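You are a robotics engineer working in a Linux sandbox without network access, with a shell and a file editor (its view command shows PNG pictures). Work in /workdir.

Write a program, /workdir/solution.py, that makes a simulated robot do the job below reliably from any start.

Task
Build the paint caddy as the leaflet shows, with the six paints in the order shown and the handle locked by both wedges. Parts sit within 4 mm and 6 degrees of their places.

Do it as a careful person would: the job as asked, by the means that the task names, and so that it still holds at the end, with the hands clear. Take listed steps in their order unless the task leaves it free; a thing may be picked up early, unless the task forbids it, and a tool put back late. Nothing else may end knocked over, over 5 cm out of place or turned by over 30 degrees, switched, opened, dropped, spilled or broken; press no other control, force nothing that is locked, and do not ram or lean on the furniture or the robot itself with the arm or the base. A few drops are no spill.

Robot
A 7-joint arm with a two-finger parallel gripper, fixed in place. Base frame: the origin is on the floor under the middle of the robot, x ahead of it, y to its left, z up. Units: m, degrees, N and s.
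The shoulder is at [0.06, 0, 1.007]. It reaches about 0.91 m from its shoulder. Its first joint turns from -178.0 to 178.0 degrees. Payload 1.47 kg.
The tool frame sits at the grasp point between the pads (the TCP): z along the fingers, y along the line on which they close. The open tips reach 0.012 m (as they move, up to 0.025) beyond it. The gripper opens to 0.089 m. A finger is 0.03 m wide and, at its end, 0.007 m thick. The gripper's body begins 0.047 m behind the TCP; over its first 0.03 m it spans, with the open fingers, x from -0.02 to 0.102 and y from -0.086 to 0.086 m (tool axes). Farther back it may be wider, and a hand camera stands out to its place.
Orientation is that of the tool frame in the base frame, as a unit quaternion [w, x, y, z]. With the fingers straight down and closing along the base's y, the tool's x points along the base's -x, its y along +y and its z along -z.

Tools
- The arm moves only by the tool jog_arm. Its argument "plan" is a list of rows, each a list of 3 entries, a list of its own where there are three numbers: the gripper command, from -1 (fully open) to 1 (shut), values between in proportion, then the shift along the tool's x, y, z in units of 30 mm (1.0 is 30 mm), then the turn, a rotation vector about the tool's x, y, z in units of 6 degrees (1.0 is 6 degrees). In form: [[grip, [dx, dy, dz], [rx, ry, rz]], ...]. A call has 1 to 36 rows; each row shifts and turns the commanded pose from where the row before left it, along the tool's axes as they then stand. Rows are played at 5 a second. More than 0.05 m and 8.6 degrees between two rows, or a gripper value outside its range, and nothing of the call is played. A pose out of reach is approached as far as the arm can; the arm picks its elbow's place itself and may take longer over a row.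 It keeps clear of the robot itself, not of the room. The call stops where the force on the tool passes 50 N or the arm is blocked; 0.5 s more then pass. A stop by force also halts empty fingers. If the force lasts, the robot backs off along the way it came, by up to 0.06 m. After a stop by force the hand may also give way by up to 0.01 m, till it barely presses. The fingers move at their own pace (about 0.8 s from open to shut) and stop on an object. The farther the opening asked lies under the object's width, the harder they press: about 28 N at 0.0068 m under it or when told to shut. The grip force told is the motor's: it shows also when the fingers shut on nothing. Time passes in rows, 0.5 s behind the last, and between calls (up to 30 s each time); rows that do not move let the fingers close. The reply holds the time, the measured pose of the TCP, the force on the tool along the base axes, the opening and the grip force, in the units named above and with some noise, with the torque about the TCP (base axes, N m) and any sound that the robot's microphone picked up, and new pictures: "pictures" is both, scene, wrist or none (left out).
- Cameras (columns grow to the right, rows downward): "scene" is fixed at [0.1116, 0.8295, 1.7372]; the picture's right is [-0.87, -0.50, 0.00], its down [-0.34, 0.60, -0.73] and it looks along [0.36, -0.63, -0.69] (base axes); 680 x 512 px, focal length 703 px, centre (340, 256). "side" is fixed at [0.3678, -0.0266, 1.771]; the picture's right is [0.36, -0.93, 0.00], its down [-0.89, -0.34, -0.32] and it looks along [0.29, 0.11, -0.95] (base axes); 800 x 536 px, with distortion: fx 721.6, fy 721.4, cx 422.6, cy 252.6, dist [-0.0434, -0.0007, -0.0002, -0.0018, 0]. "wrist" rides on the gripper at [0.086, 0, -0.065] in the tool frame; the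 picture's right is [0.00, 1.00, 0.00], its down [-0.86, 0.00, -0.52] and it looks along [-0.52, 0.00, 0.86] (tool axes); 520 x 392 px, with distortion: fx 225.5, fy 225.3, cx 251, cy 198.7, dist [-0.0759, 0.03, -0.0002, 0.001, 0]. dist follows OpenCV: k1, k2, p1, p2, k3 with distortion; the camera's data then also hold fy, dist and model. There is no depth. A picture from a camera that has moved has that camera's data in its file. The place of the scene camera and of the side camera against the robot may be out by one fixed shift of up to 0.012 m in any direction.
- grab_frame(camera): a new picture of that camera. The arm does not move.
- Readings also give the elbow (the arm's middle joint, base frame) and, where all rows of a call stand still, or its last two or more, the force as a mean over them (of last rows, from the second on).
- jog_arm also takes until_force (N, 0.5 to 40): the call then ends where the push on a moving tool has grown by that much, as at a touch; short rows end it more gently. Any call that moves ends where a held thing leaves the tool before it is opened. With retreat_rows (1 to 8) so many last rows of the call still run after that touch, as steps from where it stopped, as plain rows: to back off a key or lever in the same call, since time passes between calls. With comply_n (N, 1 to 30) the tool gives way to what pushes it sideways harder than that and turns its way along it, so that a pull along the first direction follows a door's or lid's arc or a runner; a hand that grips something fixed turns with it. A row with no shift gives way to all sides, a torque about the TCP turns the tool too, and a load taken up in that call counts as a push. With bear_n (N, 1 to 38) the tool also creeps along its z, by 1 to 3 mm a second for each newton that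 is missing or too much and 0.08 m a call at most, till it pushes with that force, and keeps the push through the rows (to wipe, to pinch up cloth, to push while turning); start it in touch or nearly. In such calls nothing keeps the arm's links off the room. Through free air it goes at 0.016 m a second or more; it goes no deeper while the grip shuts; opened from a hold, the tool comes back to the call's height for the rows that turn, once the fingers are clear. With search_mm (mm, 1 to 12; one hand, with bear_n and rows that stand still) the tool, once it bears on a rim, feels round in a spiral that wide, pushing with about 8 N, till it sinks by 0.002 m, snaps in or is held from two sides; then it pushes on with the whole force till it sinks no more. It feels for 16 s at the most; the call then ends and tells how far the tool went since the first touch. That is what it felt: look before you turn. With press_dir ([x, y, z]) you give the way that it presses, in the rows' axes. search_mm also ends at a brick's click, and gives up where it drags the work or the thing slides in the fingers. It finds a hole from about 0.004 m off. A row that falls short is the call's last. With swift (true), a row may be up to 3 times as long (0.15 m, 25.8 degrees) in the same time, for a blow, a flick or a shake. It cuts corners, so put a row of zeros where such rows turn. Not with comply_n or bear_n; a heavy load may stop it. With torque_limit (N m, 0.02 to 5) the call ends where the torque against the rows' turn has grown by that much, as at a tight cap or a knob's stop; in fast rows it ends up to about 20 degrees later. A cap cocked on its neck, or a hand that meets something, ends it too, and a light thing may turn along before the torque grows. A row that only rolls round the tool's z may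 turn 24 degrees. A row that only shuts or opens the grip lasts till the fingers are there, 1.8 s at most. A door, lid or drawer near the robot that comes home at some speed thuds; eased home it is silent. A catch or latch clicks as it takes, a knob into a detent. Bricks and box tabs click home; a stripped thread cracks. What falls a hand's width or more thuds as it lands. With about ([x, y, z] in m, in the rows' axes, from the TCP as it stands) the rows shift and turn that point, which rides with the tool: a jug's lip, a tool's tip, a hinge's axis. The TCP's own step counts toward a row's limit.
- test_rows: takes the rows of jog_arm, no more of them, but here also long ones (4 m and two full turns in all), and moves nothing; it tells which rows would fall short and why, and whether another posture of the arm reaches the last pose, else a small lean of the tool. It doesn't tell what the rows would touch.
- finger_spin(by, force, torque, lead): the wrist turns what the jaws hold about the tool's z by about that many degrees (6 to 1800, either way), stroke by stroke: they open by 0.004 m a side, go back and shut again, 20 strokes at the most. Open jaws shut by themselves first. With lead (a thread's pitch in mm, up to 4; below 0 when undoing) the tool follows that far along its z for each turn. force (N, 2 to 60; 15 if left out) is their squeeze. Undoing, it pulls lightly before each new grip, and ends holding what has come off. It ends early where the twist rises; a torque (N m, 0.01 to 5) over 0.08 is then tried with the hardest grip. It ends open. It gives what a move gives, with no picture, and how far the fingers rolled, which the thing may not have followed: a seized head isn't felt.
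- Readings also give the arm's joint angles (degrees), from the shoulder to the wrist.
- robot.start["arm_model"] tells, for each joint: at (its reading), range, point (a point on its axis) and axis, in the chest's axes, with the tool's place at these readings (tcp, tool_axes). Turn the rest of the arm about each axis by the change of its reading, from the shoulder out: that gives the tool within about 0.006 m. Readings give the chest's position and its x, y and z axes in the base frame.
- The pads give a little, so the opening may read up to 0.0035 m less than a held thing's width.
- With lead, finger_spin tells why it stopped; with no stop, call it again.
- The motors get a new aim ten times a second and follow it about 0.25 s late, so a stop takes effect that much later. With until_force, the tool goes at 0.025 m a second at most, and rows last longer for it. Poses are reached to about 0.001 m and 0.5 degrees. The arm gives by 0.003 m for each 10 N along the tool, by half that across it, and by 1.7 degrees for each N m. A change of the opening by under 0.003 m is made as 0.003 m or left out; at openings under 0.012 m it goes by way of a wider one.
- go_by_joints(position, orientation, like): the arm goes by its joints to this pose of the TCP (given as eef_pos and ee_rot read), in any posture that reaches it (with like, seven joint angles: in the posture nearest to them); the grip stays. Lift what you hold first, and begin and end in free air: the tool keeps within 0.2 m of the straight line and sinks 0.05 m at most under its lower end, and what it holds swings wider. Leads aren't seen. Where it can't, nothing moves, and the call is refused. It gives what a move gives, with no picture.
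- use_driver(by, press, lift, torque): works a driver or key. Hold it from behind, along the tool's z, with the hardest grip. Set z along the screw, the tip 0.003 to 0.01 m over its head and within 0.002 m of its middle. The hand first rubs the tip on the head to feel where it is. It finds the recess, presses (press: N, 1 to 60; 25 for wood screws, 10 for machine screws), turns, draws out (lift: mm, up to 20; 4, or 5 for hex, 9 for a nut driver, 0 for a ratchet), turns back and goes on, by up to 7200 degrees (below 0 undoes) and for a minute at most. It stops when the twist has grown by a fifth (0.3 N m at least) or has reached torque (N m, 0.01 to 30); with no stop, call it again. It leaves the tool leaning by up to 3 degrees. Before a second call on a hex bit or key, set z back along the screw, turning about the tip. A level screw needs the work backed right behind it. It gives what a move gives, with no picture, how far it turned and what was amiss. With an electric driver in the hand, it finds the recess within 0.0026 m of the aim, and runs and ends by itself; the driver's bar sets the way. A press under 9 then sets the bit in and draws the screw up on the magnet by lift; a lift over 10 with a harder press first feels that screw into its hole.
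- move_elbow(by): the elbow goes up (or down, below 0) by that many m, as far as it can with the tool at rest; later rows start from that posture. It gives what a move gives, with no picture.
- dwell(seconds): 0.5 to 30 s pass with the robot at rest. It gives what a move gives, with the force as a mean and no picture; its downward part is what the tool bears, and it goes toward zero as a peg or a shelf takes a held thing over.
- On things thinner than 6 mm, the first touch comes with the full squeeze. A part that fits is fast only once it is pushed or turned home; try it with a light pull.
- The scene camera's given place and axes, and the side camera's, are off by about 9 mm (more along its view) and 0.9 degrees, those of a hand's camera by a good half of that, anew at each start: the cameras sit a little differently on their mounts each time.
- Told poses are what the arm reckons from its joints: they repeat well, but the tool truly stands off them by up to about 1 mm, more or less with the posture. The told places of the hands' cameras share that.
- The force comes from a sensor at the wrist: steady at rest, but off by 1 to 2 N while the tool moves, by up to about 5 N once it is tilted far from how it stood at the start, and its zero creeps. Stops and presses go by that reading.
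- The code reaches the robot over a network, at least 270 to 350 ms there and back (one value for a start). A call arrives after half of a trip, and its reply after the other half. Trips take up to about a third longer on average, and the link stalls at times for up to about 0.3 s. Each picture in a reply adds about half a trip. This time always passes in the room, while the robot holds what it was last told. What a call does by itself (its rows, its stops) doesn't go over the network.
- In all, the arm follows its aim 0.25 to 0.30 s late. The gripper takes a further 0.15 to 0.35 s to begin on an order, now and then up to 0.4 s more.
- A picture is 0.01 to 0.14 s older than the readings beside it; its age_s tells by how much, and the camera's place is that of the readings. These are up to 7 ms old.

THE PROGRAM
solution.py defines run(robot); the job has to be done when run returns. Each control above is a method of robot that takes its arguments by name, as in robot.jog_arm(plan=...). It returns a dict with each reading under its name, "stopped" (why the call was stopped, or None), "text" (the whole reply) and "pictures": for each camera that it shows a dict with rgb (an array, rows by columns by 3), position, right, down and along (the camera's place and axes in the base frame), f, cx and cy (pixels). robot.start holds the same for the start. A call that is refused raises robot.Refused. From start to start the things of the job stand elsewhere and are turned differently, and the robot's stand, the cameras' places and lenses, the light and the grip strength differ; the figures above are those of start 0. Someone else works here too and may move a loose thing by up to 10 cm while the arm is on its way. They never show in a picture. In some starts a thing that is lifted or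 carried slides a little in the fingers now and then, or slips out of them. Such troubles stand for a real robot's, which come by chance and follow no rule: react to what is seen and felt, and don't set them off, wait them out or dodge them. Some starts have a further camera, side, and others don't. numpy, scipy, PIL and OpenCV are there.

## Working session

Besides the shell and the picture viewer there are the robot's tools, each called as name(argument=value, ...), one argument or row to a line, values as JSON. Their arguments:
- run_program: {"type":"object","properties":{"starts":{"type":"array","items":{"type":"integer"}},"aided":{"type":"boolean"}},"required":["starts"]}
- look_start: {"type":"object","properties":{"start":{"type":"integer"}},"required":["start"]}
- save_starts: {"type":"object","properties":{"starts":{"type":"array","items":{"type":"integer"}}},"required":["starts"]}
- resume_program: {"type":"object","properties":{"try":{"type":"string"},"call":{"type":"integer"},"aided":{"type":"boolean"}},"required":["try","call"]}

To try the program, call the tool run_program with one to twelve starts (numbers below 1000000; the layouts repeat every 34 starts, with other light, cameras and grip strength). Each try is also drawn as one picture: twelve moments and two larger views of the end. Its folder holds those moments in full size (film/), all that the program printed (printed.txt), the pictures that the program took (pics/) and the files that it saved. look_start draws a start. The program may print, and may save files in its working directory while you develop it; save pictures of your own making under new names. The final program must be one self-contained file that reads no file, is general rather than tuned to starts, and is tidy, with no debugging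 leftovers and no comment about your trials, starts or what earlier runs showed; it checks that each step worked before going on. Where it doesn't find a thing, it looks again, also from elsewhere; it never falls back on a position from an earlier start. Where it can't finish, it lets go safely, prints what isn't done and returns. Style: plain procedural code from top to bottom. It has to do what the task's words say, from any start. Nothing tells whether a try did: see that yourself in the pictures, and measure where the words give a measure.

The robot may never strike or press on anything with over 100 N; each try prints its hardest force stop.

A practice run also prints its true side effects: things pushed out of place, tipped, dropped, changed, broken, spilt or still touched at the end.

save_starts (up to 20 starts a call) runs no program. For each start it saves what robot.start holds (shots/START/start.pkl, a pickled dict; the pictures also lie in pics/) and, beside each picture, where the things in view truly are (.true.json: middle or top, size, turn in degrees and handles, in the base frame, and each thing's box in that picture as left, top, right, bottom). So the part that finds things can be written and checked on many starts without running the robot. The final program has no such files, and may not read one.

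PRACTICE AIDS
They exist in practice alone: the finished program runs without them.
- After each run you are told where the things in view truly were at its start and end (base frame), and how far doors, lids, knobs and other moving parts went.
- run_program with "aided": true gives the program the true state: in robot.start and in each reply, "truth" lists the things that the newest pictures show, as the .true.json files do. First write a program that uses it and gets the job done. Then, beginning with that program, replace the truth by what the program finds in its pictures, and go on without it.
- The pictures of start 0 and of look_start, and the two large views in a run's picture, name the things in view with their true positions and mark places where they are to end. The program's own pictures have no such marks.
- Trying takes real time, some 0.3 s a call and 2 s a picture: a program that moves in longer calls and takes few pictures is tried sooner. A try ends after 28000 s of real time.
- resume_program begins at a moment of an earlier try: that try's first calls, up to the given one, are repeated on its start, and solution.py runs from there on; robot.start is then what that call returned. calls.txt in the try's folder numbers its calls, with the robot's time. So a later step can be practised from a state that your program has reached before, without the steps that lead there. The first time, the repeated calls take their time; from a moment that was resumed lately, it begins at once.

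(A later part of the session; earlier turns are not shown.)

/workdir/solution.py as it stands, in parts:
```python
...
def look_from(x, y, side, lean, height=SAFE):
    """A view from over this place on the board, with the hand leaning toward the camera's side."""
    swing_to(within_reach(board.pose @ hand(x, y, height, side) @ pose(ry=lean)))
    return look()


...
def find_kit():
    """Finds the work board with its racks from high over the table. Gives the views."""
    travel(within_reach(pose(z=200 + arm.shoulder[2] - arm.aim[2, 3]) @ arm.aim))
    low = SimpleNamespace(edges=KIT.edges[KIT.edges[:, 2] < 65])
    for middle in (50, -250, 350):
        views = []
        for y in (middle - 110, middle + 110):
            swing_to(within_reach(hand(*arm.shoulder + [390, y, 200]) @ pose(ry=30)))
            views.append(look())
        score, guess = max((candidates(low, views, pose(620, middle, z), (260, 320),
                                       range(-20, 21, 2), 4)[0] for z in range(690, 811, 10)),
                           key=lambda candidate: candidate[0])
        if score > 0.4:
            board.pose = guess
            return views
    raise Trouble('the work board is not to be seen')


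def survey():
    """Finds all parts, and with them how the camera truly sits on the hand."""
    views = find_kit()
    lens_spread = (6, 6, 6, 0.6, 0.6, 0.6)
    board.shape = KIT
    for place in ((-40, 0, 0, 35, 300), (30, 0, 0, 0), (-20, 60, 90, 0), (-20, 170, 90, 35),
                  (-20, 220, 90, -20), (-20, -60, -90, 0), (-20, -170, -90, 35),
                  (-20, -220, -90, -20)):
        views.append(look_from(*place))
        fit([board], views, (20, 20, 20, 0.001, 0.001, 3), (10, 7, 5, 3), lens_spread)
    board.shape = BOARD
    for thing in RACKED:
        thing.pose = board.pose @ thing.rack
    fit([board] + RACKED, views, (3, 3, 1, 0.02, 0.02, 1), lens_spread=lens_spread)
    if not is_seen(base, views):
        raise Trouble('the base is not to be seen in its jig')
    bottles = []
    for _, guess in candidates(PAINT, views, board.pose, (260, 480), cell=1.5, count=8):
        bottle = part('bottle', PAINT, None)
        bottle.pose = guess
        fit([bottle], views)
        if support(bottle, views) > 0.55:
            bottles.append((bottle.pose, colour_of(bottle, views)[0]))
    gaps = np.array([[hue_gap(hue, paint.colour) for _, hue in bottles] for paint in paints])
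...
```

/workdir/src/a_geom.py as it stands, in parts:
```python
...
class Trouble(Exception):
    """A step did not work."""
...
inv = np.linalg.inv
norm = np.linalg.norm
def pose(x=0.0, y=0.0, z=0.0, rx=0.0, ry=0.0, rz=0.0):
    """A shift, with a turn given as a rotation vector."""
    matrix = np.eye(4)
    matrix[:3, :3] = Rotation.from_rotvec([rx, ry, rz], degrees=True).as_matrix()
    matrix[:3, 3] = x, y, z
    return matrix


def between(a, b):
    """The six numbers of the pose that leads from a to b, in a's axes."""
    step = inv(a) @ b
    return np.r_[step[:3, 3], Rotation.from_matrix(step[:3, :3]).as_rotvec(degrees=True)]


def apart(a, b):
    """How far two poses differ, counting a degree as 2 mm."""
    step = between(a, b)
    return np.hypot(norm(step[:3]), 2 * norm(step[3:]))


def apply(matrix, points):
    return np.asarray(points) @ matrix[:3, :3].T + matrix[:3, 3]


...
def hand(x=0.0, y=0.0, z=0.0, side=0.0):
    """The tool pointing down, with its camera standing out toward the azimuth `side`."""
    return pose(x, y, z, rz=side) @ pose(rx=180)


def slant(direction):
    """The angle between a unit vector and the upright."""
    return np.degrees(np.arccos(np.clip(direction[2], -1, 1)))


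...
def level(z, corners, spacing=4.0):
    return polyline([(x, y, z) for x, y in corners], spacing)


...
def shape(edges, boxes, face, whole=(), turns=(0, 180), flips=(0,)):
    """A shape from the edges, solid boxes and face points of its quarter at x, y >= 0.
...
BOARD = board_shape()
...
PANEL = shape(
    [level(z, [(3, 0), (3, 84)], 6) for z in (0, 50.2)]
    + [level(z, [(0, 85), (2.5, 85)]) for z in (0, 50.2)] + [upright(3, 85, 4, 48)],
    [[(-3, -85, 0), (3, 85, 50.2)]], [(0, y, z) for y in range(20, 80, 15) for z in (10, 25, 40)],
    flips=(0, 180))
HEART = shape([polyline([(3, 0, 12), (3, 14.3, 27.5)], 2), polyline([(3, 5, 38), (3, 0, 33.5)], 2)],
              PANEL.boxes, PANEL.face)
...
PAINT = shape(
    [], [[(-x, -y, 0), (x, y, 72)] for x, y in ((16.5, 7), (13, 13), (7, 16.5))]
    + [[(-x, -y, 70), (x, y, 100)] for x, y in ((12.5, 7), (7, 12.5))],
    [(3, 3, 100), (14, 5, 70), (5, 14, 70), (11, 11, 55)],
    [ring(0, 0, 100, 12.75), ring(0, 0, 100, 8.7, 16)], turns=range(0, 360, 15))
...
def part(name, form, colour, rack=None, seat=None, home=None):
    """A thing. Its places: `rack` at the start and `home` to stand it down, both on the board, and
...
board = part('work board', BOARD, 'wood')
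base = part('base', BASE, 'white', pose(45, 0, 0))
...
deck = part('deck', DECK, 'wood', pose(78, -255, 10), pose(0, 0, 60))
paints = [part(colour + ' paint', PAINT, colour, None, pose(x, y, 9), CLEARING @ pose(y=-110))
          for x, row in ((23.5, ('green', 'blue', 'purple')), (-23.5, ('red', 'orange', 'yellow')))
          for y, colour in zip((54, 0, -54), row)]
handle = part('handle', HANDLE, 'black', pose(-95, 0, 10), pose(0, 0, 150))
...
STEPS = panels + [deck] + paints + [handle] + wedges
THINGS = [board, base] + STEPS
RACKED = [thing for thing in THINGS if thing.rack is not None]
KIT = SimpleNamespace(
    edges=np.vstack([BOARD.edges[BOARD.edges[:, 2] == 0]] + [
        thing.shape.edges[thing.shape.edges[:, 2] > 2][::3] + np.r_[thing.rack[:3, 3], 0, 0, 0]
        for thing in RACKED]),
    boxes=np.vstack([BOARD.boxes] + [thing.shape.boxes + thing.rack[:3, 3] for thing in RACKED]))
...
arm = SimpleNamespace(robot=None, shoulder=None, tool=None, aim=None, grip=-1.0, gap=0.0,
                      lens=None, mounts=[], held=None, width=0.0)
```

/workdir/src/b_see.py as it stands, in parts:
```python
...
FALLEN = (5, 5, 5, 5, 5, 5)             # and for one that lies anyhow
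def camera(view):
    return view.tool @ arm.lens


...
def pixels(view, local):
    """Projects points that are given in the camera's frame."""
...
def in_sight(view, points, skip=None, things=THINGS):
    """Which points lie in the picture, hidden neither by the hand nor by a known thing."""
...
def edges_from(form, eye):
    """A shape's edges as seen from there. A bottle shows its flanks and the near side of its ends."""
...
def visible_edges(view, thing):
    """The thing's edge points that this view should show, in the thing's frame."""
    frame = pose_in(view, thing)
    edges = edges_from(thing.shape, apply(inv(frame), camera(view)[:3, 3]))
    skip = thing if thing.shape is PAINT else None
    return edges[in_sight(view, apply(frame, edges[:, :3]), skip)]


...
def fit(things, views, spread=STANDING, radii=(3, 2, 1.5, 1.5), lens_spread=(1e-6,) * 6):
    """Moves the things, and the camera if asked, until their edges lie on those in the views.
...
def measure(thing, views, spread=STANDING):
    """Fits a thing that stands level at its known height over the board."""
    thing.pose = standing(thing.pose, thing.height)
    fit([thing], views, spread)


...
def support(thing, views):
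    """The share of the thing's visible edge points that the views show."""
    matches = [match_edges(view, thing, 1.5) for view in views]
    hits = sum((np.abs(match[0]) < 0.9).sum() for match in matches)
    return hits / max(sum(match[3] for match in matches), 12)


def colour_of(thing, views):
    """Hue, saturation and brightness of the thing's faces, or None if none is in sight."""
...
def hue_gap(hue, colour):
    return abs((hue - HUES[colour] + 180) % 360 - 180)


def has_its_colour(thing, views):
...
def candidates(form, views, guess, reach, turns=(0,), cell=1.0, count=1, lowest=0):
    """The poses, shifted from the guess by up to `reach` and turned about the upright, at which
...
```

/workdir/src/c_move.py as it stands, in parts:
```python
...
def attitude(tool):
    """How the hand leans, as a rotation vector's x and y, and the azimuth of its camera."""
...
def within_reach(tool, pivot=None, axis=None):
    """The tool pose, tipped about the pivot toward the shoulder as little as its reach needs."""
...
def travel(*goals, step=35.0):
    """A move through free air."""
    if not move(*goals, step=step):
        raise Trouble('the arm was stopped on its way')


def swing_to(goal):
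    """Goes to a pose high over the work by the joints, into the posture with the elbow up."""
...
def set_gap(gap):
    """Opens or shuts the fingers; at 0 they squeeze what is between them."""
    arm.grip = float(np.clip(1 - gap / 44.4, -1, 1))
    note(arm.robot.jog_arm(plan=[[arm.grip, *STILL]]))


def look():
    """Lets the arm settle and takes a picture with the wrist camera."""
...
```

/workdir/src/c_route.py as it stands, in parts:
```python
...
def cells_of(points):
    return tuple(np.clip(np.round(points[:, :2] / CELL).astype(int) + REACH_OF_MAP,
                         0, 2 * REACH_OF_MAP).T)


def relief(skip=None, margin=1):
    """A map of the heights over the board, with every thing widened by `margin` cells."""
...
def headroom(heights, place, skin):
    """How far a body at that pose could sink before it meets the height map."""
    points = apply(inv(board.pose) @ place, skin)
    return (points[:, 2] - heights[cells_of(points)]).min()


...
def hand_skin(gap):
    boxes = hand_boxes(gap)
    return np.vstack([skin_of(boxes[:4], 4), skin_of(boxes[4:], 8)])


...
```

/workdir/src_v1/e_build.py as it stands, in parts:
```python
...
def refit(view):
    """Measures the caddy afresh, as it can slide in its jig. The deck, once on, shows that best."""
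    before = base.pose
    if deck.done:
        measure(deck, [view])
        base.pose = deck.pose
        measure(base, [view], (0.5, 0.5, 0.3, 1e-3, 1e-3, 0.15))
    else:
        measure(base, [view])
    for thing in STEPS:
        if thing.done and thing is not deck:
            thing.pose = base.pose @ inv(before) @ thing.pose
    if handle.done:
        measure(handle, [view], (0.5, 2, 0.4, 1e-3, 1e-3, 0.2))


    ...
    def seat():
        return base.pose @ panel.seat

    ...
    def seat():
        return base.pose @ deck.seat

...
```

```bash
cd /workdir && cat > src/d_find.py <<'E'
# ---------------------------------------------------------------- finding a thing that lies anyhow

def clues(view, colour):
    """Numbers for each pixel: nine whose quadratic form tells how well a direction in space fits
    the edge there, the edge's strength, whether the pixel has that colour, and a one."""
    image = cv2.GaussianBlur(view.image, (0, 0), 1.0)
    down, right = np.gradient(image, axis=(0, 1))
    v, u = np.indices(image.shape[:2])
    x, y = ((np.dstack([u, v]) - view.centre) / view.focal).transpose(2, 0, 1)[..., None]
    normal = np.stack([right, down, -right * x - down * y], axis=-1) @ camera(view)[:3, :3].T
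    tensor = (normal.swapaxes(2, 3) @ normal).reshape(*u.shape, 9)
    strength = tensor[..., ::4].sum(axis=2, keepdims=True)
    edge = np.dstack([strength * np.eye(3).ravel() - 4 * tensor, strength]) / (strength + 60)
    hue, saturation, brightness = cv2.split(cv2.cvtColor(view.image / 255, cv2.COLOR_RGB2HSV))
    if colour == 'black':
        tinted = brightness < 0.3
    elif colour == 'pink':
        tinted = (hue_gap(hue, colour) < 38) & (saturation > 0.08)
    elif colour == 'wood':
        tinted = (hue_gap(hue, colour) < 18) & (saturation > 0.12) & (brightness > 0.9)
    else:
        tinted = (hue_gap(hue, colour) < 18) & (saturation > (0.68 if colour == 'orange' else 0.45))
    return np.dstack([edge, tinted, np.ones(u.shape)]).astype(np.float32)


def evidence(thing, views, ticks):
    """The views' clues, averaged for each cell of a grid in the free space over the board."""
    grid = np.stack(np.meshgrid(*ticks, indexing='ij'), axis=-1)
    points = grid.reshape(-1, 3)
    clear = points[:, 2] - relief()[cells_of(points)]
    free = np.flatnonzero((clear > 1.5) & (clear < 125))
    coarse = grid[::3, ::3, ::3]
    parent = tuple(np.array(np.unravel_index(free, grid.shape[:3])) // 3)
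    places = apply(board.pose, points[free])
    total = np.zeros((len(points), 12), np.float32)
    for view in views:
        seen = in_sight(view, apply(board.pose, coarse.reshape(-1, 3) + [0, 0, 7]))
        seen = seen.reshape(coarse.shape[:3])[parent]
        u, v = np.round(pixels(view, apply(inv(camera(view)), places[seen]))).astype(int).T
        height, width = view.image.shape[:2]
        total[free[seen]] += clues(view, thing.colour)[v.clip(0, height - 1), u.clip(0, width - 1)]
    total /= np.maximum(total[:, 11:], 3)
    return points, total


def likely_poses(thing, views, x, y, count=12):
    """The poses near a place on the board that suit the evidence best, found by random search."""
    random = np.random.default_rng(len(thing.views))
    ticks = [np.arange(x - 180, x + 180, 3), np.arange(y - 180, y + 180, 3), np.arange(-6, 200, 3)]
    sizes = [len(line) for line in ticks]
    points, field = evidence(thing, views, ticks)
    edges = edges_from(thing.shape, np.array([0, 200, 200]))
    edges = edges[random.permutation(len(edges))] - np.r_[thing.shape.middle, 0, 0, 0]
    face = random.permutation(thing.shape.face)[:12] - thing.shape.middle

    def field_at(turns, shifts, own):
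        cells = np.round((own @ turns.swapaxes(1, 2) + shifts[:, None] - points[0]) / 3).astype(int)
        return field[np.ravel_multi_index(cells.transpose(2, 0, 1), sizes, mode='clip')]

    def score(turns, shifts, few):
        along = edges[:few, 3:] @ turns.swapaxes(1, 2)
        square = (along[..., :, None] * along[..., None, :]).reshape(len(turns), -1, 9)
        agreement = (field_at(turns, shifts, edges[:few, :3])[..., :9] * square).sum(axis=2)
        tint = field_at(turns, shifts, face)[..., 10].mean(axis=1)
        return (agreement.clip(0) ** 2).mean(axis=1) * (tint + (1 if thing.colour == 'wood' else 0.1))

    def frames(directions):
        side = np.cross(directions, random.normal(size=directions.shape))
        side /= norm(side, axis=1, keepdims=True)
        return np.stack([directions, side, np.cross(directions, side)], axis=-1)

    # Each guess lays one of the shape's edges along an edge on which the views agree.
    strong = np.flatnonzero(field[:, 9] > 0.3)
    if not len(strong):
        return []
    values, vectors = np.linalg.eigh(field[strong, :9].reshape(-1, 3, 3).astype(float))
    weight = values[:, 2].clip(1e-3) ** 5 * (field[strong, 10] + 0.1)
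    guesses = []
    for _ in range(8):
        cell = random.choice(len(strong), 10000, p=weight / weight.sum())
        edge = random.choice(edges, 10000)
        along = vectors[cell, :, 2] * random.choice([-1, 1], (10000, 1))
        turns = frames(along) @ frames(edge[:, 3:]).swapaxes(1, 2)
        shifts = points[strong[cell]] - (turns @ edge[:, :3, None])[..., 0]
        best = np.argsort(-score(turns, shifts, 40))[:60]
        guesses.append((turns[best], shifts[best]))
    turns, shifts = (np.concatenate(items) for items in zip(*guesses))
    scores, extent = score(turns, shifts, 100), np.ptp(thing.shape.skin, axis=0)
    for size in np.geomspace(12, 1, 150):
        spin = random.normal(size=shifts.shape) * size * 2 / (extent.sum() - extent)
        step = random.normal(size=shifts.shape) * size * extent / extent.max()
        moved = (turns @ Rotation.from_rotvec(spin * random.random(shifts.shape) ** 2).as_matrix(),
                 shifts + (turns @ step[..., None])[..., 0] * random.random((len(turns), 1)) ** 2
                 + random.normal(size=shifts.shape) * 0.7)
        new = score(*moved, 100)
        better = new > scores
        turns[better], shifts[better], scores[better] = moved[0][better], moved[1][better], new[better]
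    found = []
    for k in np.argsort(-scores):
        place = pose(*shifts[k])
        place[:3, :3] = turns[k]
        place = board.pose @ place @ pose(*-thing.shape.middle)
        if all(apart(other @ twin, place) > 14 for other in found for twin in thing.shape.twins):
            found.append(place)
        if len(found) == count:
            break
    return found


def spot(thing, views, x, y):
    """Looks in the views for a lost thing near a place on the board. Tells whether it is found."""
    last, heights, found = thing.pose, relief(), []
    guesses = likely_poses(thing, views, x, y)
    thing.lost = False
    for thing.pose in guesses:
        fit([thing], views, FALLEN, (4, 3, 3, 2, 1.5, 1.5))
        if is_seen(thing, views, 0.45) and headroom(heights, thing.pose, thing.shape.skin) < 6:
            shown = sum(len(visible_edges(view, thing)) for view in views)
            found.append((support(thing, views) * shown ** 0.3, thing.pose))
    thing.pose = max(found, key=lambda pair: pair[0])[1] if found else last
    thing.lost, thing.views = not found, views
    return bool(found)


def settle(thing):
    """Tells which way up a thing that was spotted lies, and whether it stands level."""
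    twins = thing.shape.twins
    if thing.shape is PANEL and thing.colour == 'pink':
        probe, place, shown = thing.pose, thing.pose, -1
        thing.shape = HEART
        for thing.pose in (probe, probe @ twins[-1]):
            if support(thing, thing.views) > shown:
                place, shown = thing.pose, support(thing, thing.views)
        thing.shape, thing.pose, twins = PANEL, place, twins[:1]
    thing.pose = max((thing.pose @ twin for twin in twins), key=lambda place: place[2, 2] + place[2, 0] / 9)
    height = between(board.pose, thing.pose)[2]
    ground = height - headroom(relief(thing, 0), thing.pose, thing.shape.skin)
    rests = [rest for rest in (0, thing.home[2, 3], thing.seat[2, 3], ground) if abs(rest - height) < 2.5]
    thing.height = rests[0] if rests and slant(thing.pose[:3, 2]) < 3 else None
    if thing.height is not None:
        measure(thing, thing.views)


# ---------------------------------------------------------------- looking about

def overhead(tool):
    """The tool pose, at a height at which the whole hand clears everything."""
    lowest = apply(tool, hand_skin(round(arm.gap)))[:, 2].min()
    return within_reach(pose(z=board.pose[2, 3] + 228 - lowest) @ tool)


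def rise():
    """Goes straight up until the hand clears everything, and rights it if it leans far."""
    if overhead(arm.aim)[2, 3] > arm.aim[2, 3] + 15:
        travel(within_reach(pose(z=25) @ arm.aim), step=8)
        travel(overhead(arm.aim))
    if slant(-arm.aim[:3, 2]) > 40:
        travel(overhead(hand(*arm.aim[:3, 3], attitude(arm.aim)[2])))


def go_over(tool):
    """Goes to a pose high over the given one."""
    rise()
    if slant(-tool[:3, 2]) > 40:
        swing_to(overhead(hand(*tool[:3, 3], attitude(tool)[2])))
        travel(overhead(tool))
    else:
        swing_to(overhead(tool))


def look_from(x, y, side, lean, height=250):
    """A view from over this place on the board, with the hand leaning toward the camera's side."""
    swing_to(within_reach(board.pose @ hand(x, y, height, side) @ pose(ry=lean)))
    return look()


def look_round(x, y):
    """Views of a place on the board from all sides and from above."""
    views = [look_from(min(x - 30, 60), y, 0, 28)]
    for side in (-135, -65, 0, 65, 135):
        out = 65 * np.exp(1j * np.radians(side))
        views.append(look_from(min(x + out.real, 90), y + out.imag, side, 5))
    return views


def is_seen(thing, views, least=0.55):
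    return support(thing, views) > least and has_its_colour(thing, views)


def find(thing, views, reach=8):
    """Looks in the views for a thing close to where it was. Tells whether it is found."""
    last = thing.pose
    if thing.height is None:
        fit([thing], thing.views + 2 * views, FALLEN)
        return is_seen(thing, views, 0.4)
    turns = (0,) if thing.shape is PAINT else (-2, 0, 2)
    thing.pose = candidates(thing.shape, views, last, reach, turns, 0.7, lowest=5)[0][1]
    measure(thing, views)
    if is_seen(thing, views):
        return True
    thing.pose = last
    return False


def follow_board(views):
    """If the board has been moved, finds it again and moves all that is on it along."""
    before = board.pose
    if support(board, views) < 0.3:
        board.pose = candidates(BOARD, views, before, 130, range(-40, 41, 2), 3, lowest=5)[0][1]
        fit([board], views, (20, 20, 0.1, 1e-3, 1e-3, 3), (10, 7, 5, 3))
    fit([board], views, (5, 5, 0.1, 1e-3, 1e-3, 1))
    if support(board, views) < 0.3:
        board.pose = before
    for thing in THINGS[1:]:
        if thing.pose is not None:
            thing.pose = board.pose @ inv(before) @ thing.pose


def search(thing):
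    """Looks for a lost thing: first round where it was last, then all over the board."""
    rise()
    set_gap(88)
    x, y = between(board.pose, thing.pose @ pose(*thing.shape.middle))[:2]
    for x, y in [(x, y), (x + 25, y - 25), (-20, -280), (-20, 0), (-20, 280)]:
        views = look_round(x, y)
        follow_board(views)
        refit(views)
        if spot(thing, views, x, y):
            settle(thing)
            return
    raise Trouble('it is not to be seen')


def refit(views):
    """Measures the caddy afresh, as it can slide in its jig. The deck, once on, shows that best."""
    before = base.pose
    if deck.done:
        measure(deck, views)
        base.pose = deck.pose
        measure(base, views, (0.5, 0.5, 0.3, 1e-3, 1e-3, 0.15))
    else:
        measure(base, views)
    for thing in STEPS:
        if thing.done and thing is not deck:
            thing.pose = base.pose @ inv(before) @ thing.pose
    if handle.done:
        measure(handle, views, (0.5, 2, 0.4, 1e-3, 1e-3, 0.2))


def find_kit():
    """Finds the work board with its racks from high over the table. Gives the views."""
    travel(within_reach(pose(z=200 + arm.shoulder[2] - arm.aim[2, 3]) @ arm.aim))
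    low = SimpleNamespace(edges=KIT.edges[KIT.edges[:, 2] < 65])
    for middle in (50, -250, 350):
        views = []
        for y in (middle - 110, middle + 110):
            swing_to(within_reach(hand(*arm.shoulder + [390, y, 200]) @ pose(ry=30)))
            views.append(look())
        score, guess = max((candidates(low, views, pose(620, middle, z), (260, 320),
                                       range(-20, 21, 2), 4)[0] for z in range(690, 811, 10)),
                           key=lambda candidate: candidate[0])
        if score > 0.4:
            board.pose = guess
            return views
    raise Trouble('the work board is not to be seen')


def survey():
    """Finds all parts, and with them how the camera truly sits on the hand."""
    views = find_kit()
    lens_spread = (6, 6, 6, 0.6, 0.6, 0.6)
    board.shape = KIT
    for place in ((-40, 0, 0, 35, 300), (30, 0, 0, 0), (-20, 60, 90, 0), (-20, 170, 90, 35),
                  (-20, 220, 90, -20), (-20, -60, -90, 0), (-20, -170, -90, 35),
                  (-20, -220, -90, -20)):
        views.append(look_from(*place))
        fit([board], views, (20, 20, 20, 0.001, 0.001, 3), (10, 7, 5, 3), lens_spread)
    board.shape = BOARD
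    for thing in RACKED:
        thing.pose = board.pose @ thing.rack
    fit([board] + RACKED, views, (3, 3, 1, 0.02, 0.02, 1), lens_spread=lens_spread)
    if not is_seen(base, views):
        raise Trouble('the base is not to be seen in its jig')
    bottles = []
    for _, guess in candidates(PAINT, views, board.pose, (260, 480), cell=1.5, count=8):
        bottle = part('bottle', PAINT, None)
        bottle.pose = guess
        fit([bottle], views)
        if support(bottle, views) > 0.55:
            bottles.append((bottle.pose, colour_of(bottle, views)[0]))
    gaps = np.array([[hue_gap(hue, paint.colour) for _, hue in bottles] for paint in paints])
    for row, column in zip(*linear_sum_assignment(gaps)):
        if gaps[row, column] < 25:
            paints[row].pose = bottles[column][0]
    for thing in STEPS:
        if thing.pose is None:
            thing.pose, thing.lost = board.pose.copy(), True
        elif not is_seen(thing, views, 0.45):
            thing.lost = True
    for thing in STEPS:
        if thing.lost:
            search(thing)


E
```

```text
(no output)
```

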